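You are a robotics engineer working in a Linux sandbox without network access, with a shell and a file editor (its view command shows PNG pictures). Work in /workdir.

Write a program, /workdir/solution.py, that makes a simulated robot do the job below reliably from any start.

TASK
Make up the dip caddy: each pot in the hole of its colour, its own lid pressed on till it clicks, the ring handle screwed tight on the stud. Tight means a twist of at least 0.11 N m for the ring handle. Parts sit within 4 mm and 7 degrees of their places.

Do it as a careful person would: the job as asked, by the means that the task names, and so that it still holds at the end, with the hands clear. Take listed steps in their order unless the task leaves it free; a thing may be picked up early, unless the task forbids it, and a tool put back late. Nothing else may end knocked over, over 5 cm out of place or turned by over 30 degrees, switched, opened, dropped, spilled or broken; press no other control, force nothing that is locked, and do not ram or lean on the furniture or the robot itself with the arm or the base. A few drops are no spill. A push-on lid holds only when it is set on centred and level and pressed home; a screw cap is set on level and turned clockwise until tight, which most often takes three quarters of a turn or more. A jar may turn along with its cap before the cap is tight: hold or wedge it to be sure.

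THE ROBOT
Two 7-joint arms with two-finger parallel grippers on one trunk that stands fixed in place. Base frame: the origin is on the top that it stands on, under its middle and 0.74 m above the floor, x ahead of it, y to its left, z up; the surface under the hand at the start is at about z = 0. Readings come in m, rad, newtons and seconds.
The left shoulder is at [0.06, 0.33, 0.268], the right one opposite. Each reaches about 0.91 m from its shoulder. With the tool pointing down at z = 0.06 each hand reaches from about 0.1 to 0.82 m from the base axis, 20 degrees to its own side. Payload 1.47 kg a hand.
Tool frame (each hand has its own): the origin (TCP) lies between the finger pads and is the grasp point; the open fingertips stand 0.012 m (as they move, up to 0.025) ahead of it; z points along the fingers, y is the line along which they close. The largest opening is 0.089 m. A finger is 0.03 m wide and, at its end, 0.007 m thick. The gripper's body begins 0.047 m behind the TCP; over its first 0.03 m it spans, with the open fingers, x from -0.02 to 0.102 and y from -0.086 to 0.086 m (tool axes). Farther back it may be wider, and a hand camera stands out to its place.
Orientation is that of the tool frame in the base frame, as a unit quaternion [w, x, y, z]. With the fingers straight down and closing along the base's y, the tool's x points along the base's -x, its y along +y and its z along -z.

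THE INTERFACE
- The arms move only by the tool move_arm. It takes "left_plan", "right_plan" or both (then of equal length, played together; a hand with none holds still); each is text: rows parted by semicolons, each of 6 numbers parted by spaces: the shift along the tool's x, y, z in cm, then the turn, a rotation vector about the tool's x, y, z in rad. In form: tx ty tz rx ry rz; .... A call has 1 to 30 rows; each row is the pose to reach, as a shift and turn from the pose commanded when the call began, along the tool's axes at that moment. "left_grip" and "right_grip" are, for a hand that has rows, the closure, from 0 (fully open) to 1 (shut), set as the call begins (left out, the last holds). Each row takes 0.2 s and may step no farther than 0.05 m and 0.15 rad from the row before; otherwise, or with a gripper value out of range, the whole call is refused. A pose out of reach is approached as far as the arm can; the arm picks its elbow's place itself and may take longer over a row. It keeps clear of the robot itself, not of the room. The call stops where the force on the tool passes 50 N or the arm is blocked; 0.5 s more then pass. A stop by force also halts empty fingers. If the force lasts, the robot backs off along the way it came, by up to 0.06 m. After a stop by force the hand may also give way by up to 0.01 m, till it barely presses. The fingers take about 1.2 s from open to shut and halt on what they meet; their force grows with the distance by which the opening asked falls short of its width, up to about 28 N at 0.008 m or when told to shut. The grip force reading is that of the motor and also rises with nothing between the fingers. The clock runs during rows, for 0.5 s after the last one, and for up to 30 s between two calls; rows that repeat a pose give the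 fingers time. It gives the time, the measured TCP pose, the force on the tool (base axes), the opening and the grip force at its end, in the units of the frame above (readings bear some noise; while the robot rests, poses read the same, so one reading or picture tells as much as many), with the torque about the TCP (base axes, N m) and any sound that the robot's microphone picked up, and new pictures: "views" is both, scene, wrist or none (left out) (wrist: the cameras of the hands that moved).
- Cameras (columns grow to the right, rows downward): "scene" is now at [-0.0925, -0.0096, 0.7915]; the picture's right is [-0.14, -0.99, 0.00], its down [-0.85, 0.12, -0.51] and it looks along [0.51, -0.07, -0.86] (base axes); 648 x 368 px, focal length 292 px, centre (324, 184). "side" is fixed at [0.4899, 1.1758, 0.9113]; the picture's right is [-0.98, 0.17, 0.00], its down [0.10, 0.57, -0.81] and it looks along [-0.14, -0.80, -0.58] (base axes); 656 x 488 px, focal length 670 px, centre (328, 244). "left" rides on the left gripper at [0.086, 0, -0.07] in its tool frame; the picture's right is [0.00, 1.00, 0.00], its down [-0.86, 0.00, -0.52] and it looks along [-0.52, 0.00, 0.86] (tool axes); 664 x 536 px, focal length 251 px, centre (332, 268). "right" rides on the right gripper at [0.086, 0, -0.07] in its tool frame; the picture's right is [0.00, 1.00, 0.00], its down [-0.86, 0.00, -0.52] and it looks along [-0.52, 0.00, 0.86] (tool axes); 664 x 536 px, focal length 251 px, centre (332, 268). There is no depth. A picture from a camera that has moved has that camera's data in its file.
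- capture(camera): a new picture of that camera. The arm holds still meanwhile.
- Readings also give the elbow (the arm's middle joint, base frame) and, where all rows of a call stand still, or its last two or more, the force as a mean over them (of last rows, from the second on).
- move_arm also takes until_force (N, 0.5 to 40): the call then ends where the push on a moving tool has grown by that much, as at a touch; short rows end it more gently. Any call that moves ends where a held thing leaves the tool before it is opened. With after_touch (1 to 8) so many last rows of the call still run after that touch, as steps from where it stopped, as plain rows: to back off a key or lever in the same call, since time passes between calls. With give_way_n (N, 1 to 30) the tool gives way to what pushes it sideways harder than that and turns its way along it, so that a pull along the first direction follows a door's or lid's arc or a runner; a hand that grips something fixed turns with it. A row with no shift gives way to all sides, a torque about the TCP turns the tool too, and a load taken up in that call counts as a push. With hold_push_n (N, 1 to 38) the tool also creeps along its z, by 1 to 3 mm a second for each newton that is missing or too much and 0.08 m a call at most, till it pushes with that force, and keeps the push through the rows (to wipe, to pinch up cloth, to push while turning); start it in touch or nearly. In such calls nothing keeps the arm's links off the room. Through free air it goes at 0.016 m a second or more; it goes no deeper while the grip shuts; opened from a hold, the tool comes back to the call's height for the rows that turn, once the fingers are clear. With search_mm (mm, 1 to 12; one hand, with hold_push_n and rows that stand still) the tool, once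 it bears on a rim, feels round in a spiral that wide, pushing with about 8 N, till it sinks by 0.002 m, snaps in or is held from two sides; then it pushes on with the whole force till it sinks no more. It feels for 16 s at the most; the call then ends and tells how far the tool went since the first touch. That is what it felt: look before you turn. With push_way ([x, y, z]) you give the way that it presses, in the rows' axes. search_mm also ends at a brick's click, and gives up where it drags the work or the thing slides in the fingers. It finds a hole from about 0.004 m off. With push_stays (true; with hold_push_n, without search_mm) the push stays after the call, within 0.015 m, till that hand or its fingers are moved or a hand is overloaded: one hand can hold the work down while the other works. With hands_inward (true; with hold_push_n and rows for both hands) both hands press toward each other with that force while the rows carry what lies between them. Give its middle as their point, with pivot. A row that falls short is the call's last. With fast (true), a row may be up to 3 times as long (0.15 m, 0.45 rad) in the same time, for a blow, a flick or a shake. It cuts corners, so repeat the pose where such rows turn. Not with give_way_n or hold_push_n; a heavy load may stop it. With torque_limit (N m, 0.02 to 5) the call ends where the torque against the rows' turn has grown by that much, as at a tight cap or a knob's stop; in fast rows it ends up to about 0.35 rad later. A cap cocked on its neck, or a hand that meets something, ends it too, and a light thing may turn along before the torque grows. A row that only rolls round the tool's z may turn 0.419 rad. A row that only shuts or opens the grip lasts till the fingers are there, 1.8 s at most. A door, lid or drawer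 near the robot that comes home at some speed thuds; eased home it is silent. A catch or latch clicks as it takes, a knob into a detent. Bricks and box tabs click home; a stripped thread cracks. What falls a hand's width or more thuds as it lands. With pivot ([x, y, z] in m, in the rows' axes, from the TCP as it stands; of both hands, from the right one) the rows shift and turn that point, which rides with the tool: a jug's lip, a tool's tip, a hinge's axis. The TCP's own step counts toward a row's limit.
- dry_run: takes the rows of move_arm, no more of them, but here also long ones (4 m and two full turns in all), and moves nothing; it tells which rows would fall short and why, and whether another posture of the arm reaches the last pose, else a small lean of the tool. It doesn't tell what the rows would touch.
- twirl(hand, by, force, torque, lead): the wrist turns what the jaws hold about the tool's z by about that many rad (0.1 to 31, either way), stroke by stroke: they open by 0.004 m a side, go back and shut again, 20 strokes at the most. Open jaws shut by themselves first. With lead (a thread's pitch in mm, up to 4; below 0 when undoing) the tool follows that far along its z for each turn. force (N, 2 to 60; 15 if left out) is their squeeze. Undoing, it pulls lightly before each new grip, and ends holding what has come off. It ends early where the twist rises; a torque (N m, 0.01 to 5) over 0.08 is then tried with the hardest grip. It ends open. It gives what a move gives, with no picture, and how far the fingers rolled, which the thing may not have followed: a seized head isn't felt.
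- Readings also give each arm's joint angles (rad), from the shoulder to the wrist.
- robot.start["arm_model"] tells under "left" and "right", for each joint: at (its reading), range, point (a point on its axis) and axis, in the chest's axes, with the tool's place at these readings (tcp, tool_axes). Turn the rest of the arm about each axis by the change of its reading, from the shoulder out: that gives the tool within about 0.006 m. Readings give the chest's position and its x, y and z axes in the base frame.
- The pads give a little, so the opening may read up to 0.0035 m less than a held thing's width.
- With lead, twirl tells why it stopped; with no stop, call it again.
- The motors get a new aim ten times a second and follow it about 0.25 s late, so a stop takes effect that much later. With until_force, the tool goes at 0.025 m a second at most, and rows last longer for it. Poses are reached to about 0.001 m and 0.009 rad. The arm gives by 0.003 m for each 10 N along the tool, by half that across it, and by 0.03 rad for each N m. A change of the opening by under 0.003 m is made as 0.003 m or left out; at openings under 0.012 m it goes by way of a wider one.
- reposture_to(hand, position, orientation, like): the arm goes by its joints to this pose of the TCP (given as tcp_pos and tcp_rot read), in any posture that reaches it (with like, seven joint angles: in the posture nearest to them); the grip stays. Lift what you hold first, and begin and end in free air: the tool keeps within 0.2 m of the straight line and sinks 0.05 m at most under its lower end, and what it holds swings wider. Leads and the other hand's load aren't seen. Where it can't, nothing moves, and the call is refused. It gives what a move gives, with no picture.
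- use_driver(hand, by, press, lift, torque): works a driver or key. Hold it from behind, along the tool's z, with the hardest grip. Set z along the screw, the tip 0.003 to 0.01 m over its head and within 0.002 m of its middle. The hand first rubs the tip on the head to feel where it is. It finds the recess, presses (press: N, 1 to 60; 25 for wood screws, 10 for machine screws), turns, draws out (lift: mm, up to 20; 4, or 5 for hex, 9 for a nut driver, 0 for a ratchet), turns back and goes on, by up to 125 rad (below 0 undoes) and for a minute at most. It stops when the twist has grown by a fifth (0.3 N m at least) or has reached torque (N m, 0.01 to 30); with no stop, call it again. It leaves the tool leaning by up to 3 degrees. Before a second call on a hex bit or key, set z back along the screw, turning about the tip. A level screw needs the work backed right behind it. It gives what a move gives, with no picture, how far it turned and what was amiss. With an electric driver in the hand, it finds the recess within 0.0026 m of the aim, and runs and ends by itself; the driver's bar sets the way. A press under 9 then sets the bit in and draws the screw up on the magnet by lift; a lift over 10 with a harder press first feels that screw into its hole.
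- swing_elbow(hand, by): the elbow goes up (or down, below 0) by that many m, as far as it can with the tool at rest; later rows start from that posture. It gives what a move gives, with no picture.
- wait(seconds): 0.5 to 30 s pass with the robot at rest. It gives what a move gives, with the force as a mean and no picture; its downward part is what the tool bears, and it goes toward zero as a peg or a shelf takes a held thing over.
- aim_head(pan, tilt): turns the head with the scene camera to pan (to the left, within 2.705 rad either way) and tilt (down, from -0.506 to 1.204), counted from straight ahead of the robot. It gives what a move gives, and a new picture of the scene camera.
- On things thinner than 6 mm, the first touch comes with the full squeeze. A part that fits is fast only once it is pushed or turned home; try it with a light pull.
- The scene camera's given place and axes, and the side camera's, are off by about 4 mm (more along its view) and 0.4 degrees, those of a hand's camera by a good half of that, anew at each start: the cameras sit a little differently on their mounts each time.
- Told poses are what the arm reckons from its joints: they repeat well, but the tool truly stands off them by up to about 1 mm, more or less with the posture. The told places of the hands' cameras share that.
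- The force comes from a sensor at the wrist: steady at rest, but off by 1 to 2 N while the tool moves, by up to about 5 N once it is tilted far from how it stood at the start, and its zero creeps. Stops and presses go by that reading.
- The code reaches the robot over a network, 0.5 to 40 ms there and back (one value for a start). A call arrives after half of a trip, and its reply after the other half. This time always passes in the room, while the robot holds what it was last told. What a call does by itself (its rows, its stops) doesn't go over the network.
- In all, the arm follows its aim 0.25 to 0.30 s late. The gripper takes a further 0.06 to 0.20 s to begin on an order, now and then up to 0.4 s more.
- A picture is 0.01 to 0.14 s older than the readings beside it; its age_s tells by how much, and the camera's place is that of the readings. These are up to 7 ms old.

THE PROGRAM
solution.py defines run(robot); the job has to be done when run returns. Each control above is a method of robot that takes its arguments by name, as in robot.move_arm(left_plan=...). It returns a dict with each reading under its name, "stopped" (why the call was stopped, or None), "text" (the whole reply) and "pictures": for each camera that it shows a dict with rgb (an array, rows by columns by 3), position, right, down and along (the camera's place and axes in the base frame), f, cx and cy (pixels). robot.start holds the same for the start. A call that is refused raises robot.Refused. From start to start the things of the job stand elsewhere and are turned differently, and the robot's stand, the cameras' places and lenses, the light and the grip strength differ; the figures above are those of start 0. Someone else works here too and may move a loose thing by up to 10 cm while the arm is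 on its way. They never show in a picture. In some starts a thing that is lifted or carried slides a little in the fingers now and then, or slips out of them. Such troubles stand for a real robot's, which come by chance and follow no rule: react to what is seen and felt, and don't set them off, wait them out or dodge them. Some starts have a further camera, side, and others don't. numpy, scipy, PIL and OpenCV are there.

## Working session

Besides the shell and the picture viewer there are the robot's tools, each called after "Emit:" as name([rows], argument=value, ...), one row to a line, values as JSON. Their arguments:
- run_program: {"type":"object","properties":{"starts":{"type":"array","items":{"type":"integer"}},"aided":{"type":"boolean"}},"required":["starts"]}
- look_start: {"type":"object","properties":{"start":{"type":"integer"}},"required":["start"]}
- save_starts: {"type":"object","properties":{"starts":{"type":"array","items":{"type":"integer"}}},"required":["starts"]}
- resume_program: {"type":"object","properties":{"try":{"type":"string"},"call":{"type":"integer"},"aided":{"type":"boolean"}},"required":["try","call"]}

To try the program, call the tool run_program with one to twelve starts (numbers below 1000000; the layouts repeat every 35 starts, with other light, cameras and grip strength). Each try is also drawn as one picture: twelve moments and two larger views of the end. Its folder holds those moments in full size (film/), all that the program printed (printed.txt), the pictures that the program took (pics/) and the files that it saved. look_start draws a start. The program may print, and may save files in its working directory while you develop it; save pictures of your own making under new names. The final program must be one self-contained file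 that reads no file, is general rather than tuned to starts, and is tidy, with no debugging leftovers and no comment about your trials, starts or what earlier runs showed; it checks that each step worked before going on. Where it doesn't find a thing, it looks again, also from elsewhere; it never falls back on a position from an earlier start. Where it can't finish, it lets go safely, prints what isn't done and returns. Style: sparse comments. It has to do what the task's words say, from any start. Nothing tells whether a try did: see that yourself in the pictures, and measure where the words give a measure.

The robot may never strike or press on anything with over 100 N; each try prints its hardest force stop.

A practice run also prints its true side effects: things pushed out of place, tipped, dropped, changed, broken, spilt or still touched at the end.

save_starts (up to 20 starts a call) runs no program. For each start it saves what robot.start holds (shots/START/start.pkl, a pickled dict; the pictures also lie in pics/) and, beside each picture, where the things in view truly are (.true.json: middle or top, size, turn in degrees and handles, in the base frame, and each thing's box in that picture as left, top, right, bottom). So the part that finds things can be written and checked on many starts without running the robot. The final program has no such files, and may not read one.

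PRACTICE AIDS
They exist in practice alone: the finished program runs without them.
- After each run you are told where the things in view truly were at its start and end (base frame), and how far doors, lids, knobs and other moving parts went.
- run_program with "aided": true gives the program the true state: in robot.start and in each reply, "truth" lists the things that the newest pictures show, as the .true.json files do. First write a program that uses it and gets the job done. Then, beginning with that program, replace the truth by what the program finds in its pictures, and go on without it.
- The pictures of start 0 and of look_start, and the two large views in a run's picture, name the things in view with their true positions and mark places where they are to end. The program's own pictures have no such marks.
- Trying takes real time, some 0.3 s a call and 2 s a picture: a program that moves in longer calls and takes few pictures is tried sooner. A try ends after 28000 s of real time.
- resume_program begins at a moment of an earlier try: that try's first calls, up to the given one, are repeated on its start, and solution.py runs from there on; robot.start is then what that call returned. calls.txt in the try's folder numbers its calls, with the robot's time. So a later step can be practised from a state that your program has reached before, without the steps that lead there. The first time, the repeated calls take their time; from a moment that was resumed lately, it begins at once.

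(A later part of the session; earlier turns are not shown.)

```bash
cd /workdir && cat dev/src/d_job.py; cat dev/src/y_debug.py; cat dev/src/x_truth.py
```

```text
# Openings of the fingers, m: before the grip, on the thing, and as asked for in the grip.
OPENINGS = {"pot": (0.063, 0.048, 0.0445), "lid": (0.070, 0.055, 0.048),
            "shaft": (0.03, 0.008, 0.0), "ring": (0.04, 0.006, 0.0)}
PRESS_OPENING, PRESS_LIMIT = 0.016, 42.0
THREAD_PITCH, TIGHT = 0.00125, 0.25


@dataclass
class Grasp:
    arm: Arm
    state: np.ndarray
    put_pitch: float
    hold: str


class Job:
    def __init__(self, robot):
        self.link = Link(robot)
        self.scene = Scene()
        self.arms = [Arm(name, self.link, self.scene) for name in SHOULDERS]
        self.eyes = Eyes(self.link, self.scene)

    # Looking

    def use(self, arm):
        for other in self.arms:
            if other is not arm:
                other.park()

    def survey(self):
        """Looks over the whole table with both hands and the head."""
        pictures = []
        for arm in self.arms:
            self.use(arm)
            for bearing in (-0.8, 0.0, 0.8, 1.6):
                if arm.go(arm.from_polar([0.32, arm.side * bearing, 0.31, 0, 0.35])):
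                    pictures.append(self.eyes.look(arm))
            arm.park()
        pictures.append(self.eyes.look_down())
        self.eyes.take_stock(pictures)

    def calibrate(self, arm):
        """Finds how the hand's camera sits on its mount from views of the empty caddy."""
        self.use(arm)
        pictures = []
        for twist, height in ((-1.6, 0.15), (0.0, 0.11), (1.6, 0.17), (-0.8, 0.22), (0.8, 0.22)):
            heading = arm.bearing(self.scene.caddy) + arm.side * twist
            polar = arm.to_polar(np.r_[self.scene.caddy[:2] - 0.04 * unit(heading)[:2], height, heading, 0])
            polar[0] = np.clip(polar[0], 0.26, 0.62)
            goal = arm.from_polar(polar)
            if len(pictures) < 3 and arm.clearance(goal) > 0.015 and arm.go(goal):
                pictures.append(self.eyes.look(arm))
        self.eyes.calibrate(arm, pictures)

    def search(self, part):
        self.survey()
        if part.foot is None:
            raise Trouble(f"{part} is nowhere to be seen")

    # Choosing how to take and put things

    def grasps(self, part, stand_up=False):
        if part.kind != "handle":
            point = part.foot + UP * (0.022 if part.kind == "pot" else 0.0015)
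            return [Grasp(arm, pinch_state(point, OPENINGS[part.kind][1], heading, pitch), pitch, part.kind)
                    for arm in self.arms for heading in arm.headings(point) for pitch in PITCHES]
        if not part.lying:
            return [Grasp(arm, np.r_[part.foot + HANDLE_H * UP, heading, 0], 0.0, "ring")
                    for arm in self.arms for heading in arm.headings(part.foot, 180, part.yaw)]
        point = part.foot + 0.049 * part.axis - 0.0075 * UP
        if stand_up:
            return [Grasp(arm, pinch_state(point, 0.008, heading, pitch), pitch - np.pi / 2 - HANDLE_DROOP, "shaft")
                    for arm in self.arms for heading in arm.headings(point, 360, part.yaw + np.pi)
                    for pitch in np.radians([48, 55])]
        return [Grasp(arm, pinch_state(point, 0.008, heading, pitch), pitch, "shaft")
                for arm in self.arms for heading in arm.headings(point, 180, part.yaw) for pitch in PITCHES]

    @staticmethod
    def rated(arm, state, margin, **hand):
        """The cost of a state: awkward for the arm, leaning or close to other things."""
        strain = arm.strain(state) + arm.strain(raised(state, HOVER))
        if np.isinf(strain):
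            return np.inf
        room = arm.clearance([state, raised(state, HOVER / 2), raised(state, HOVER)], **hand)
        return strain / 2 + 60 * max(0.012 - room, 0) if room >= margin else np.inf

    def puts(self, arm, part, targets, in_tool, pitch, spin, width):
        """States that set a held part on one of the targets (foot, yaw or None), each with its cost."""
        options = []
        for rank, (target, yaw) in enumerate(targets):
            step = 20 if yaw is None else 360 if part.lying else 180
            for heading in arm.headings(target, step, (yaw or 0) + spin):
                state = state_for(target, in_tool, heading, pitch)
                cost = self.rated(arm, state, 0.001, width=width, skip=(part, self.scene.pots.get(part.colour)),
                                  load=np.zeros((0, 4)))
                if np.isfinite(cost):
                    options.append((cost + 0.1 * rank, state, target))
        return sorted(options, key=lambda option: option[0])

    def free_spots(self, near, goal, room):
        """Bare places on the table, handy for the arm that works best at goal and close to near."""
        worker = min(self.arms, key=lambda arm: arm.strain(np.r_[goal[:2], 0.1, arm.bearing(goal), 0]))
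        grid = np.mgrid[0.12:0.6:0.02, -0.5:0.51:0.02].reshape(2, -1).T + (0, self.scene.caddy[1])
        spots = np.c_[grid, np.zeros(len(grid))]
        gap = np.minimum(self.scene.gap(spots - UP), self.scene.furniture_gap(spots) - 0.02)
        reaches = np.array([np.hypot(*(grid - shoulder[:2]).T) for shoulder in (*SHOULDERS.values(), np.zeros(2))])
        reach = np.hypot(*(grid - worker.shoulder[:2]).T)
        cost = (np.hypot(*(grid - near[:2]).T) + np.hypot(*(grid - goal[:2]).T)
                + 10 * (np.maximum(room - gap, 0) + np.maximum(0.27 - reaches.min(0), 0) + np.maximum(reach - 0.52, 0)))
        chosen = []
        for index in np.argsort(cost):
            if gap[index] > room - 0.025 and 0.22 < reach[index] < 0.64 and len(chosen) < 8 \
                    and all(np.linalg.norm(spots[index] - other) > 0.08 for other in chosen):
                chosen.append(spots[index])
        return chosen

    # Taking and putting

    def pick(self, part, targets, stand_up=False):
        """Takes a part in a way that lets it be put on one of the targets; gives the arm, or None."""
        options, put_costs = [], {}
        for grasp in self.grasps(part, stand_up):
            arm, width = grasp.arm, OPENINGS[grasp.hold][0]
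            cost = self.rated(arm, grasp.state, 0.003, width=width, skip=(part,))
            cost += 2.5 * max(abs(grasp.state[4]), abs(grasp.put_pitch))
            spin = np.pi * (part.lying and np.cos(grasp.state[3] - part.yaw) < 0)
            key = arm, grasp.state[4], spin
            if np.isfinite(cost) and key not in put_costs:
                in_tool = (part.foot - grasp.state[:3]) @ frame(grasp.state)
                put_costs[key] = self.puts(arm, part, targets, in_tool, grasp.put_pitch, spin, width)
            if np.isfinite(cost) and put_costs[key]:
                options.append((cost + put_costs[key][0][0] + 0.15 * arm.parked, grasp, put_costs[key]))
        options.sort(key=lambda option: option[0])
        for arm in dict.fromkeys(grasp.arm for _, grasp, _ in options):
            self.use(arm)
            for _, grasp, puts in [option for option in options if option[1].arm is arm][:60]:
                if self.approach(part, grasp, puts) and self.grab(part, grasp):
                    return arm
        return None

    def approach(self, part, grasp, puts):
        """Goes over a grasp, provided that the part can be carried from there to one of the puts."""
        arm, opening = grasp.arm, OPENINGS[grasp.hold][0]
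        puts = [put for _, put, _ in puts if tuple(np.round(put, 3)) not in arm.hopeless]
        hover, spheres = raised(grasp.state, HOVER), part.spheres()
        down = between(hover, grasp.state, 0.01)
        path = arm.plan(hover, then=[down], width=opening) if puts else None
        if path is None:
            return False
        load = np.c_[(spheres[:, :3] - grasp.state[:3]) @ frame(grasp.state), spheres[:, 3]]
        if all(arm.plan(self.over(put), then=[between(self.over(put), put, 0.01)], start=hover,
                        after=[path, down, hover[None]], width=opening, skip=(part,), load=load) is None
               for put in puts[:10:2]):
            return False
        if abs(arm.width - opening) > 0.003:
            arm.grip(opening)
        return arm.go(hover, path=path)

    def grab(self, part, grasp):
        arm, (_, size, squeeze) = grasp.arm, OPENINGS[grasp.hold]
        before, yaw = part.foot, part.yaw
        if not self.eyes.find(part, self.eyes.look(arm)) or np.linalg.norm(part.foot - before) > 0.01 \
                or abs(wrap(part.yaw - yaw)) > 0.2:
            raise Moved(f"{part} is not where it was")
        spin = wrap(part.yaw - yaw)
        state = np.r_[part.foot[:2] + turned(grasp.state[:2] - before[:2], spin),
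                      grasp.state[2] + part.foot[2] - before[2], grasp.state[3] + spin, grasp.state[4]]
        if arm.clearance(state, skip=(part,)) < 0.0015:
            raise Moved(f"there is no room for the fingers round {part}")
        if arm.lower(state, 4.0) and arm.position[2] > state[2] + 0.002:
            raise Moved(f"the fingers met something on the way to {part}")
        if abs(arm.grip(squeeze) - size) > 0.0025:
            raise Moved(f"the fingers did not shut on {part}")
        arm.take(part, grasp.put_pitch)
        arm.slide(raised(state, HOVER))
        return True

    @staticmethod
    def over(put):
        return raised(put, 0.05)

    def carry(self, arm, targets):
        """Brings the load over one of the targets, and tells which."""
        part = arm.load
        puts = self.puts(arm, part, targets, arm.load_foot, arm.load_pitch, arm.load_spin, arm.width + 0.014)
        puts.sort(key=lambda put: put[0] + 0.1 * abs(arm.to_polar(put[1])[3] - arm.to_polar(arm.state)[3]))
        for _, put, target in puts[:40]:
            if arm.go(self.over(put), then=[between(self.over(put), put, 0.01)]):
                return target
        raise Trouble(f"no way to carry {part} to its place")

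    def aim(self, arm, target, through=None):
        """Carries the load over target(), a place on the caddy, and gives the state that sets it there."""
        for _ in range(4):
            planned = self.carry(arm, [(target(), through and through())])
            picture = self.eyes.look(arm)
            self.eyes.check_load(arm, picture)
            self.eyes.check_caddy(picture)
            if np.linalg.norm(target() - planned) < 0.01:
                return state_for(target(), arm.load_foot, arm.state[3], arm.load_pitch)
        raise Trouble("the caddy does not stay in place")

    def let_go(self, arm, opening, rise=HOVER):
        part = arm.load
        part.foot = arm.position + arm.axes @ arm.load_foot
        arm.forget_load()
        arm.grip(opening)
        arm.slide(raised(arm.state, rise))

    def set_on_table(self, arm, targets):
        part = arm.load
        spot = self.carry(arm, targets)
        self.eyes.check_load(arm, self.eyes.look(arm))
        heading = arm.state[3]
        state = state_for(spot, arm.load_foot, heading, arm.load_pitch)
        if not arm.lower(raised(state, -0.008), 2.5) or arm.position[2] > state[2] + 0.008:
            raise Trouble(f"{part} did not come down on the table")
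        if part.kind != "handle":
            self.let_go(arm, arm.width + 0.014)
        elif part.lying:
            part.yaw = heading - arm.load_spin
            self.let_go(arm, 0.03)
        else:
            part.yaw = heading + np.pi / 2
            self.let_go(arm, 0.075, 0.11)
        part.foot[2] = spot[2]

    def fetch(self, part, target, through=None):
        """Takes a part for a place on the caddy, by way of the table where no arm can do it at once."""
        for _ in range(6):
            try:
                if part.foot is None:
                    self.search(part)
                if part.lying:
                    self.stand_up(part)
                    continue
                arm = self.pick(part, [(target(), through and through())])
                if arm:
                    return arm
                spots = [(spot, None) for spot in self.free_spots(part.foot, target(), 0.075)]
                arm = self.pick(part, spots)
                if arm is None:
                    raise Trouble(f"no hand can take {part}")
                self.set_on_table(arm, spots)
            except Moved as trouble:
                self.note(trouble)
                self.withdraw()
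        raise Trouble(f"{part} could not be taken")

    def stand_up(self, handle):
        """Stands the lying handle on its knob, after laying it somewhere better if need be."""
        spots = self.free_spots(handle.foot, self.scene.caddy, 0.08)
        targets = [(spot, None) for spot in spots]
        arm = self.pick(handle, targets, stand_up=True)
        if arm:
            handle.lying = False
            return self.set_on_table(arm, targets)
        options = []
        for spot, yaw in itertools.product(self.free_spots(handle.foot, self.scene.caddy, 0.09), np.radians(range(0, 360, 30))):
            laid = Part("handle", foot=spot - 0.06 * unit(yaw) + KNOB_R * UP, yaw=yaw, lying=True)
            cost = min(self.rated(grasp.arm, grasp.state, 0.012, width=0.03, skip=(handle,))
                       for grasp in self.grasps(laid, stand_up=True))
            if np.isfinite(cost):
                options.append((cost + np.linalg.norm(spot - handle.foot), laid.foot, yaw))
        targets = [option[1:] for option in sorted(options, key=lambda option: option[0])[:12]]
        arm = self.pick(handle, targets)
        if arm is None:
            raise Trouble(f"no hand can take {handle}")
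        self.set_on_table(arm, targets)

    # The three kinds of step

    def seat_pot(self, pot):
        def target():
            # The middle pots go a little outward, to leave the knob room between their lids.
            local = self.scene.holes[pot.colour]
            return to_world(self.scene.caddy, local * (1.025 if local[1] == 0 else 1), HOLE_FLOOR)

        arm = self.fetch(pot, target)
        for _ in range(3):
            state = self.aim(arm, target)
            if arm.lower(raised(state, -0.006), 3.0) and arm.position[2] < state[2] + 0.004:
                break
            arm.slide(self.over(state))
        else:
            raise Trouble(f"{pot} does not go into its hole")
        self.let_go(arm, 0.06, 0.05)
        pot.foot[2] = HOLE_FLOOR
        picture = self.eyes.look(arm)
        self.eyes.check_caddy(picture)
        if not self.eyes.find(pot, picture) or np.linalg.norm(pot.foot - self.scene.hole(pot.colour)) > 0.004:
            raise Trouble(f"{pot} does not sit in its hole")
        pot.placed = pot.done = True

    def close_pot(self, lid):
        pot = self.scene.pots[lid.colour]

        def target():
            return np.r_[pot.foot[:2], LID_RESTING]

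        heard = len(self.link.sounds)
        if not lid.placed:
            arm = self.fetch(lid, target)
            for _ in range(3):
                state = self.aim(arm, target)
                if arm.lower(raised(state, -0.005), 3.0) and arm.position[2] < state[2] + 0.0025:
                    break
                arm.slide(raised(state, 0.09))
                self.eyes.find(pot, self.eyes.look(arm))
            else:
                raise Trouble(f"{lid} does not settle on its pot")
            self.let_go(arm, 0.068, 0.04)
            lid.placed = True
            lid.foot[2] = LID_RESTING
        self.press(lid, heard)

    def press(self, lid, heard):
        top = lid.foot + LID_H * UP
        options = []
        for arm in self.arms:
            for heading, pitch in itertools.product(arm.headings(top, through=arm.state[3]), PITCHES[:5]):
                state = pinch_state(top, PRESS_OPENING, heading, pitch)
                cost = self.rated(arm, state, 0.003, width=PRESS_OPENING, skip=(lid, self.scene.pots[lid.colour]))
                options.append((cost + 3 * abs(pitch) + 0.5 * arm.parked + 0.3 * min(abs(heading - arm.state[3]), 1),
                                arm, state))
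        for cost, arm, state in sorted(options, key=lambda option: option[0])[:40]:
            self.use(arm)
            above = raised(state, 0.035)
            if np.isfinite(cost) and arm.go(above, then=[between(above, raised(state, -0.004), 0.01)]):
                break
        else:
            raise Trouble(f"no hand can press {lid}")
        picture = self.eyes.look(arm)
        self.eyes.check_caddy(picture)
        if not self.eyes.find(lid, picture) or np.linalg.norm((lid.foot - self.scene.hole(lid.colour))[:2]) > 0.006:
            lid.placed = False
            raise Trouble(f"{lid} is not on its pot")
        arm.grip(PRESS_OPENING)
        state = pinch_state(np.r_[lid.foot[:2], LID_RESTING + LID_H], PRESS_OPENING, *state[3:])
        rest = arm.read("force")
        arm.lower(raised(state, -0.006), 4.0)
        self.trace("press touch", arm, arm.position[2] - state[2])
        pushed = np.zeros(3)
        for _ in range(16):
            force = arm.read("force") - rest
            if self.snapped(heard) or force[2] > PRESS_LIMIT - 3:
                break
            step = np.r_[0.00015 * force[:2], -min(0.0025, (PRESS_LIMIT - force[2]) * 0.0004)]
            pushed += step
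            if arm.nudge(step):
                pushed[:] = 0
                break
        self.trace("pressed", arm, arm.position[2] - state[2])
        lid.placed = lid.done = self.snapped(heard)
        lid.foot[2] = LID_HOME if lid.done else LID_RESTING
        arm.nudge(0.001 * UP - pushed)
        arm.slide(raised(state, 0.035))
        if not lid.done:
            raise Trouble(f"{lid} did not click")

    def snapped(self, since):
        return any("snap" in sound or "click" in sound for sound in self.link.sounds[since:])

    def mount_handle(self, handle):
        def target():
            return np.r_[self.scene.caddy[:2], KNOB_RESTING]

        arm = self.fetch(handle, target, lambda: self.scene.caddy[2] + np.pi / 2)
        self.eyes.check_load(arm, self.eyes.look(arm))
        for _ in range(3):
            state = self.aim(arm, target, lambda: self.scene.caddy[2] + np.pi / 2)
            touched = arm.lower(raised(state, -0.006), 3.0)
            self.trace("knob down", arm, arm.position[2] - state[2])
            if touched and arm.position[2] < state[2] + 0.004:
                break
            arm.slide(self.over(state))
        else:
            raise Trouble("the handle does not go on the stud")
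        self.screw(arm, handle)

    def screw(self, arm, handle):
        seat, turned_so_far = arm.state, 0.0
        middle = min(arm.headings(seat, 180, seat[3] + np.pi / 2), key=lambda h: abs(h - arm.bearing(seat)))
        handle.placed, handle.foot = True, np.r_[self.scene.caddy[:2], KNOB_RESTING]
        arm.forget_load()
        for _ in range(14):
            start = arm.state
            stroke = start[3] - (middle - np.pi / 2)
            if stroke > 0.5:
                stopped = arm.twist(stroke, hold_push_n=4, torque_limit=0.13)
                turned_so_far += start[3] - arm.state[3]
                self.trace(f"stroke {turned_so_far:.2f} {stopped}", arm, arm.position[2] - seat[2])
                if stopped:
                    break
            arm.grip(0.066)
            arm.twist(arm.state[3] - (middle + np.pi / 2), step=0.35)
            depth = THREAD_PITCH * turned_so_far / (2 * np.pi)
            arm.slide(np.r_[seat[:2], seat[2] - depth, middle + np.pi / 2, 0])
            arm.grip(0)
        else:
            raise Trouble("the handle does not get tight")
        for _ in range(30):
            arm.twist(0.02, rest=1)
            self.trace("tighten", arm, arm.read("moment")[2])
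            if arm.read("moment")[2] > TIGHT:
                break
        arm.grip(0.066)
        arm.slide(raised(arm.state, 0.05))
        handle.done = True

    # The whole job

    def note(self, trouble):
        print(f"{self.link.readings['clock']:.0f} s: {trouble}")

    def trace(self, *what):
        pass

    def withdraw(self):
        """Sets down what a hand still holds and lifts the hands clear."""
        for arm in self.arms:
            if arm.load is not None:
                self.set_on_table(arm, [(spot, None) for spot in self.free_spots(arm.position, self.scene.caddy, 0.06)])
            if arm.position[2] < 0.085:
                arm.slide(raised(arm.state, 0.1 - arm.position[2]))

    def attempt(self, step, part):
        for _ in range(4):
            try:
                self.withdraw()
                if not part.done:
                    step(part)
                return
            except Trouble as trouble:
                self.note(trouble)

    def run(self):
        for arm in self.arms:
            arm.slide(raised(arm.state, max(0.31 - arm.position[2], 0)))
        self.survey()
        for arm in self.arms[::-1]:
            self.calibrate(arm)
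        for pot in self.scene.pots.values():
            self.attempt(self.seat_pot, pot)
        for lid in self.scene.lids.values():
            if self.scene.pots[lid.colour].done:
                self.attempt(self.close_pot, lid)
        self.attempt(self.mount_handle, self.scene.handle)
        for arm in self.arms:
            try:
                arm.park()
            except Trouble as trouble:
                self.note(trouble)
        left = [str(part) for part in self.scene.parts if not part.done]
        print("Not done: " + ", ".join(left) if left else "The caddy is made up.")


def run(robot):
    Job(robot).run()


import time as _t
_T0 = _t.time()
def dbg(*a):
    with open("log.txt", "a") as f: print(*a, file=f)
def _trace(self, what, arm, v):
    dbg(f"   {self.link.readings['clock']:.0f} {what} {v:.4f} F {arm.read('force')} M {arm.read('moment')}")
Job.trace = _trace
def _note(self, trouble):
    dbg(f"TROUBLE {self.link.readings['clock']:.0f} s: {trouble}")
Job.note = _note
_grab = Job.grab
def _grab2(self, part, grasp):
    ok = _grab(self, part, grasp)
    p = grasp.arm.to_polar(grasp.state)
    dbg(f"{self.link.readings['clock']:.0f} took {part} {grasp.arm.name} r {p[0]:.2f} twist {np.degrees(p[3]):.0f} pitch {np.degrees(p[4]):.0f} w {grasp.arm.width} dry {Arm.dry} real {_t.time() - _T0:.0f}")
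    return ok
Job.grab = _grab2
Arm.dry = 0
_reh = Arm.rehearse
def _rehearse(self, *paths):
    Arm.dry += 1
    o = _reh(self, *paths)
    if o:
        p = self.to_polar(paths[-1][-1])
        open("dry.txt", "a").write(f"{self.link.readings['clock']:.0f} {self.name} r {p[0]:.2f} b {np.degrees(p[1]):.0f} z {p[2]:.2f} tw {np.degrees(p[3]):.0f} p {np.degrees(p[4]):.0f} {o[29:]}\n")
    return o
Arm.rehearse = _rehearse
_call = Link.call
def _call2(self, control, **a):
    r = _call(self, control, **a)
    if r.get("heard") and r["heard"] != "snap" or (r.get("stopped") and "asked" not in r["stopped"]): dbg("   !!", self.readings["clock"], control, r.get("heard"), r.get("stopped"))
    return r
Link.call = _call2
_travel = Arm.travel
def _travel2(self, path, retrace=True):
    try: _travel(self, path, retrace)
    except Blocked as b:
        p = self.to_polar(path[-1]); dbg(f"   BLOCKED {self.link.readings['clock']:.0f} {b} goal r {p[0]:.2f} b {np.degrees(p[1]):.0f} z {p[2]:.2f} tw {np.degrees(p[3]):.0f} p {np.degrees(p[4]):.0f}"); raise
Arm.travel = _travel2
_feel = Arm.feel_load
def _feel2(self):
    if self.load and self.width < self.load_width - 0.002:
        dbg("   LOST", self.load, self.position.round(3), self.width)
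    _feel(self)
Arm.feel_load = _feel2


import json, time
NAMES = dict(zip(COLOURS, "garlic hot herb almond gravy mustard".split()))
def true_name(part):
    return "ring handle" if part.kind == "handle" else f"{part.colour} dip lid" if part.kind == "lid" else f"{NAMES[part.colour]} dip pot"
def true_foot(t, part):
    c = np.array(t["centre"], float)
    if part.kind != "handle":
        return c - UP * part.height / 2, 0.0, False
    if t["tilt"] > 45:
        yaw = np.radians(t["yaw"] - 90)
        ax = unit(yaw) * np.cos(HANDLE_DROOP) - UP * np.sin(HANDLE_DROOP)
        return c - 0.063 * ax + UP * (0.0158 - 0.0177), yaw, True
    return c - 0.063 * UP, np.radians(t["yaw"]), False

class Eyes:
    def __init__(self, link, scene):
        self.link, self.scene, self.truth = link, scene, {}
    def shot(self, camera, arm=None):
        import inspect
        r = self.link.call("capture", camera=camera)
        seen = {t["name"]: t for t in r["truth"]}
        self.truth.update(seen)
        st = inspect.stack()
        part = next((f.frame.f_locals[k] for f in st for k in ("part", "pot", "lid", "handle") if isinstance(f.frame.f_locals.get(k), Part)), None)
        with open("meta.jsonl", "a") as f:
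            f.write(json.dumps(dict(camera=camera, tag=st[2].function, part=str(arm.load if arm and arm.load else part), held=bool(arm and arm.load), truth=self.truth, seen=list(seen),
                readings={k: v for k, v in self.link.readings.items() if k.startswith(("left_", "right_", "clock"))})) + "\n")
        return seen
    def look(self, arm): return self.shot(arm.name, arm)
    def look_down(self):
        self.link.call("aim_head", pan=0.0, tilt=1.15)
        return self.shot("scene")
    def take_stock(self, pictures):
        self.check_caddy(None)
        self.scene.holes = dict(zip(COLOURS, HOLES))
        t = self.truth["leaflet"]; self.scene.leaflet = np.r_[t["centre"][:2], np.radians(t["yaw"] + 90)]
        for part in self.scene.parts:
            if not part.placed and true_name(part) in self.truth:
                part.foot, part.yaw, part.lying = true_foot(self.truth[true_name(part)], part)
    def calibrate(self, arm, pictures): pass
    def check_caddy(self, picture):
        t = self.truth["black dip caddy"]; self.scene.set_caddy(np.r_[t["centre"][:2], np.radians(t["yaw"] + 90)])
    def find(self, part, picture):
        if true_name(part) not in picture:
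            part.foot = None; return False
        for p in self.scene.parts:
            if p is part or (p.foot is not None and not p.placed and true_name(p) in picture):
                yaw = p.yaw
                p.foot, p.yaw, p.lying = true_foot(picture[true_name(p)], p)
                if p.kind == "handle" and not p.lying: p.yaw = yaw + wrap(2 * (p.yaw - yaw)) / 2
        return True
    def check_load(self, arm, picture):
        t = picture.get(true_name(arm.load))
        if t is None: raise Trouble("load not seen")
        new = (true_foot(t, arm.load)[0] - arm.position) @ arm.axes
        d = new - arm.load_foot
        if np.linalg.norm(d) > 0.003 or t["tilt"] not in (0, 1, 2, 96, 97): dbg("   load shifted", arm.load, (d * 1000).round(1), "tilt", t["tilt"])
        arm.load_foot = new
```

```bash
cd /workdir && cat dev/replay.py; cat dev/vis.py; cat dev/data.py; cat dev/sum.sh; ls runs; ls runs/014* | head -30
```

```text
# offline replay of Eyes on aided runs
exec(open('/workdir/dev/vis.py').read())
import collections
class FL:
    def call(s,c,**k): return {'pictures':{k.get('camera'):pic(s.m['file'])}} if c=='capture' else {}
class FA:
    def __init__(s,m,load=None):
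        s.name=m['camera']; s.position,s.axes,s.width=hand(m); a=s.axes; h=np.arctan2(a[0,1],-a[1,1]); s.state=np.r_[s.position,h,np.arctan2(a[:,2]@unit(h),-a[2,2])]
        s.load=load; s.load_pitch=s.state[4]; s.load_spin=0
E_=collections.defaultdict(list); rng=np.random.default_rng(0)
def replay(d):
    M=metas(d); sc=Scene(); L=FL(); ey=Eyes(L,sc); name=os.path.basename(d)
    def look(m,arm=None):
        L.m=m; return ey.look_down(0) if m['camera']=='scene' else ey.look(arm or FA(m))
    S=[m for m in M if m['tag']=='survey'][:9]; C=[m for m in M if m['tag']=='calibrate']; P=[look(m) for m in S]; t0=time.time()
    ey.locate_caddy(P); PC=[look(m) for m in C]
    for c in ('right','left','scene'):
        try: ey.calibrate(c,PC+P)
        except Trouble as t: print(name,t)
    ey.read_collars(PC+P); ey.locate_leaflet(PC+P); ey.take_stock(PC+P); T=S[-1]; t=T['truth']['leaflet']
    E_['leaflet'].append((sc.leaflet-np.r_[t['centre'][:2],np.radians(t['yaw']+90)])*1e3); E_['time'].append([time.time()-t0])
    for c,h in zip(COLOURS,HOLES):
        if np.linalg.norm(sc.hole(c)-to_world(tpose(T),h,HOLE_FLOOR))>.005: print(name,'HOLE',c)
    for p in sc.parts:
        if tn(p) not in T['truth']: print(name,p,'no truth',p.foot); continue
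        f=tfoot(T,str(p))
        if p.foot is None: print(name,p,'MISSING',f.round(2)); continue
        e=(p.foot-f)*1e3; E_['stock',p.kind].append(e)
        if np.linalg.norm(e)>6: print(name,p,'stock err',e.round(),f.round(2))
    part={str(p):p for p in sc.parts}; cnt=collections.Counter()
    for m in M:
        if m['tag'] in('survey','calibrate'): continue
        cnt[m['tag'],m['part']]+=1
        if cnt[m['tag'],m['part']]>3: continue
        p=part[m['part']]; f=tfoot(m); t=m['truth'][tn(p)]; tag=m['tag']
        for q in sc.parts:
            if q is not p and tn(q) in m['truth'] and (q.foot is None or np.linalg.norm(q.foot-tfoot(m,str(q)))>.01): q.foot=tfoot(m,str(q))
        if m['held']:
            arm=FA(m,p); p.lying=t.get('tilt',0)>45; arm.load_spin=arm.state[3]-np.radians(t.get('yaw',0)-90*p.lying); p.foot=None
            d0=unit(arm.state[3])*rng.normal()*.0015+UP*rng.normal()*.0005; arm.load_foot=lf0=(f+d0-arm.position)@arm.axes; pc=look(m,arm); est=arm.position+arm.axes@arm.load_foot
            loc=lambda v:np.array([v@unit(arm.state[3]),v@arm.axes[:,1],v[2]])*1e3
            if arm.load_foot is lf0: E_['load unseen',tag,p.kind].append([0]); est=f
            else: E_['load',tag,p.kind].append(loc(est-f))
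            if np.linalg.norm(est-f)>.003: print(name,p,tag,'load err',loc(est-f).round(1),m['file'][-14:])
            if tag=='aim':
                try: ey.check_caddy(pc)
                except Trouble as tr: print(name,tr,m['file'][-14:])
                tt,te={'pot':lambda:(to_world(tpose(m),HOLES[COLOURS.index(p.colour)],0),sc.hole(p.colour)),'lid':lambda:(tfoot(m,f'the {p.colour} pot'),sc.pots[p.colour].foot),'handle':lambda:(np.r_[tpose(m)[:2],0],np.r_[sc.caddy[:2],0])}[p.kind]()
                e=loc((te-est)-(tt-f))[:2]; E_['aim',p.kind].append(e)
                if np.linalg.norm(e)>2.5: print(name,p,'aim err',e.round(1),m['file'][-14:])
            p.foot=f.copy()
        else:
            pc=look(m)
            if tag!='grab':
                p.foot=f+np.r_[rng.normal(size=2)*.001,0]
                try: ey.check_caddy(pc)
                except Trouble as tr: print(name,tr,m['file'][-14:])
            elif p.kind=='handle' and not p.lying: p.foot=f+np.r_[rng.normal(size=2)*.002,0]
            if not ey.find(p,pc): print(name,p,tag,'NOT FOUND',m['file'][-14:],tn(p) in m['seen']); p.foot=f; p.missed_at.clear(); continue
            e=(p.foot-f)*1e3; E_[tag,p.kind].append(e)
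            if np.linalg.norm(e[:2])>3: print(name,p,tag,'err',e.round(1),m['file'][-14:])
            p.done=tag!='grab'
_fit=fit
def fit(*a):
    r=_fit(*a); fn=sys._getframe(1); n=fn.f_code.co_name
    if n=='fit_caddy' and fn.f_back.f_code.co_name=='check_caddy' or n=='calibrate': MT[n].append(r[1])
    if n=='look': MT[n,fn.f_locals['load'].kind,len(MT)*0+(fn.f_locals['arm'].state[2]>.14)].append(r[1])
    return r
MT=collections.defaultdict(list)
for d in eval('RUNS['+sys.argv[1]+']'): replay(d)
for k,v in MT.items(): print('match',k,np.percentile(v,[0,5,25,50,95]).round(2))
for k,v in E_.items(): v=np.array(v); print(k,len(v),'med',np.median(v,0).round(1),'sd',v.std(0).round(1),'max',abs(v).max(0).round(1))
import sys,warnings; sys.path.insert(0,'/workdir/dev')
from data import *
for _p in ('a_scene','b_vision','c_motion'): exec(compile(open(f'/workdir/dev/src/{_p}.py').read(),_p,'exec'))
def tpose(m):
    t=m['truth']['black dip caddy']; return np.r_[t['centre'][:2],np.radians(t['yaw']+90)]
def hand(m):
    c=m['camera']; r=m['readings']; return np.array(r[c+'_tcp_pos']),Rot.from_quat(np.roll(r[c+'_tcp_rot'],-1)).as_matrix(),r[c+'_width']
def show(p,outs=(),scale=1):
    im=cv2.resize((np.nan_to_num(p.rgb,nan=.2)*170).clip(0,255).astype(np.uint8),None,fx=scale,fy=scale,interpolation=cv2.INTER_CUBIC)[...,::-1].copy()
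    for o in outs:
        for u in p.project(o[:,:3]):
            if abs(u).max()<3000: cv2.circle(im,(int((u[0]+.5)*scale*8-4),int((u[1]+.5)*scale*8-4)),6,(255,0,255),-1,cv2.LINE_AA,3)
    return im
def load(m,mount=np.zeros(6)):
    p=Picture(m['camera'],pic(m['file']),mount)
    if m['camera']=='scene': return p
    P,R,w=hand(m); return p.without(P+hand_solids(w)@R.T)
def tfoot(m,name=None):
    part=name or m['part']; t=m['truth'][tn(part)]; k=part.split()[-1]; c=np.array(t['centre'],float)
    if k!='handle': return c-UP*(POT_H if k=='pot' else LID_H)/2
    if t['tilt']>45:
        ax=unit(np.radians(t['yaw']-90))*np.cos(HANDLE_DROOP)-UP*np.sin(HANDLE_DROOP); return c-.063*ax+UP*(.0158-.0177)
    return c-.063*UP
def crop(p,outs,centre,half=45,scale=3):
    u=p.project(centre); im=cv2.copyMakeBorder(show(p,outs,scale),600,600,600,600,0); x,y=(u*scale).clip(-300,2300).astype(int)+600; h=half*scale
    return cv2.resize(im[y-h:y+h,x-h:x+h],(2*h,2*h))
def sheet(ims,cols,out='/workdir/dev/m.jpg'):
    ims=list(ims)+[ims[0]*0]*(-len(ims)%cols); cv2.imwrite(out,np.vstack([np.hstack(ims[i:i+cols]) for i in range(0,len(ims),cols)]),[cv2.IMWRITE_JPEG_QUALITY,88])
import pickle,time
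np.set_printoptions(suppress=True,linewidth=160)
MOUNTS=pickle.load(open('/workdir/dev/mounts.pkl','rb'))
def cal(m): return load(m,MOUNTS.get((m['file'].split('/pics')[0],m['camera']),np.zeros(6)))
import json, glob, os, numpy as np, cv2
from scipy.spatial.transform import Rotation as Rot
def pic(f):
    p=json.load(open(f[:-4]+'.json')); p['rgb']=cv2.imread(f)[...,::-1].copy(); return p
def metas(d):
    M=[json.loads(l) for l in open(d+'/meta.jsonl')]
    files=sorted((f for f in glob.glob(d+'/pics/*.png') if not os.path.basename(f).startswith('000')),key=lambda f:int(os.path.basename(f).split('_')[0]))
    k=0
    for m in M:
        c=m['camera']
        while True:
            f=files[k]; k+=1
            if not f.endswith(c+'.png'): continue
            if c=='scene': break
            R=Rot.from_quat(np.roll(m['readings'][c+'_tcp_rot'],-1)).as_matrix()
            if np.linalg.norm(np.array(json.load(open(f[:-4]+'.json'))['position'])-m['readings'][c+'_tcp_pos']-R@[.086,0,-.07])<.008: break
        m['file']=f; m['tag']=m['tag'].replace('reach_for','grab')
    return M
RUNS=sorted(d for d in glob.glob('/workdir/runs/01[1-4]_*'))
if __name__=='__main__':
    import collections
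    for d in RUNS:
        m=metas(d); print(os.path.basename(d),len(m),end='; ')
    print(collections.Counter((x['tag'],x['held']) for x in m)); print(json.load(open(m[0]['file'][:-4]+'.json'))); print(m[20]['truth']['ring handle'])
N=dict(zip('white red green orange brown yellow'.split(),'garlic hot herb almond gravy mustard'.split()))
def tn(p):
    _,c,k=str(p).split(); return 'ring handle' if k=='handle' else f'{c} dip lid' if k=='lid' else f'{N[c]} dip pot'
#!/bin/bash
# usage: sum.sh 014
for d in $(ls -d /workdir/runs/$1_* | sort -t t -k3 -n); do echo "== $(basename $d): $(tail -1 $d/printed.txt | cut -c1-150) | $(grep took $d/log.txt | tail -1 | grep -o 'dry.*')"; grep "TROUBLE\|BLOCKED\|LOST\|!!\|shifted\|WARN" $d/log.txt | cut -c1-${2:-170} | head -${3:-8}; done
003_start0
004_start0
005_start0
006_start0
007_start0
008_start0
009_start0
010_start0
011_start0
012_start17
012_start3
012_start4
012_start9
013_start12
013_start13
013_start19
013_start20
013_start23
013_start24
013_start26
013_start28
013_start32
013_start38
014_start1
014_start30
014_start33
014_start34
014_start48
014_start54
014_start55
014_start73
runs/014_start1:
calls.txt
dry.txt
film
film.png
log.txt
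meta.jsonl
pics
printed.txt
solution.py

runs/014_start30:
calls.txt
dry.txt
film
film.png
log.txt
meta.jsonl
pics
printed.txt
solution.py

runs/014_start33:
calls.txt
dry.txt
film
film.png
log.txt
meta.jsonl
pics
```

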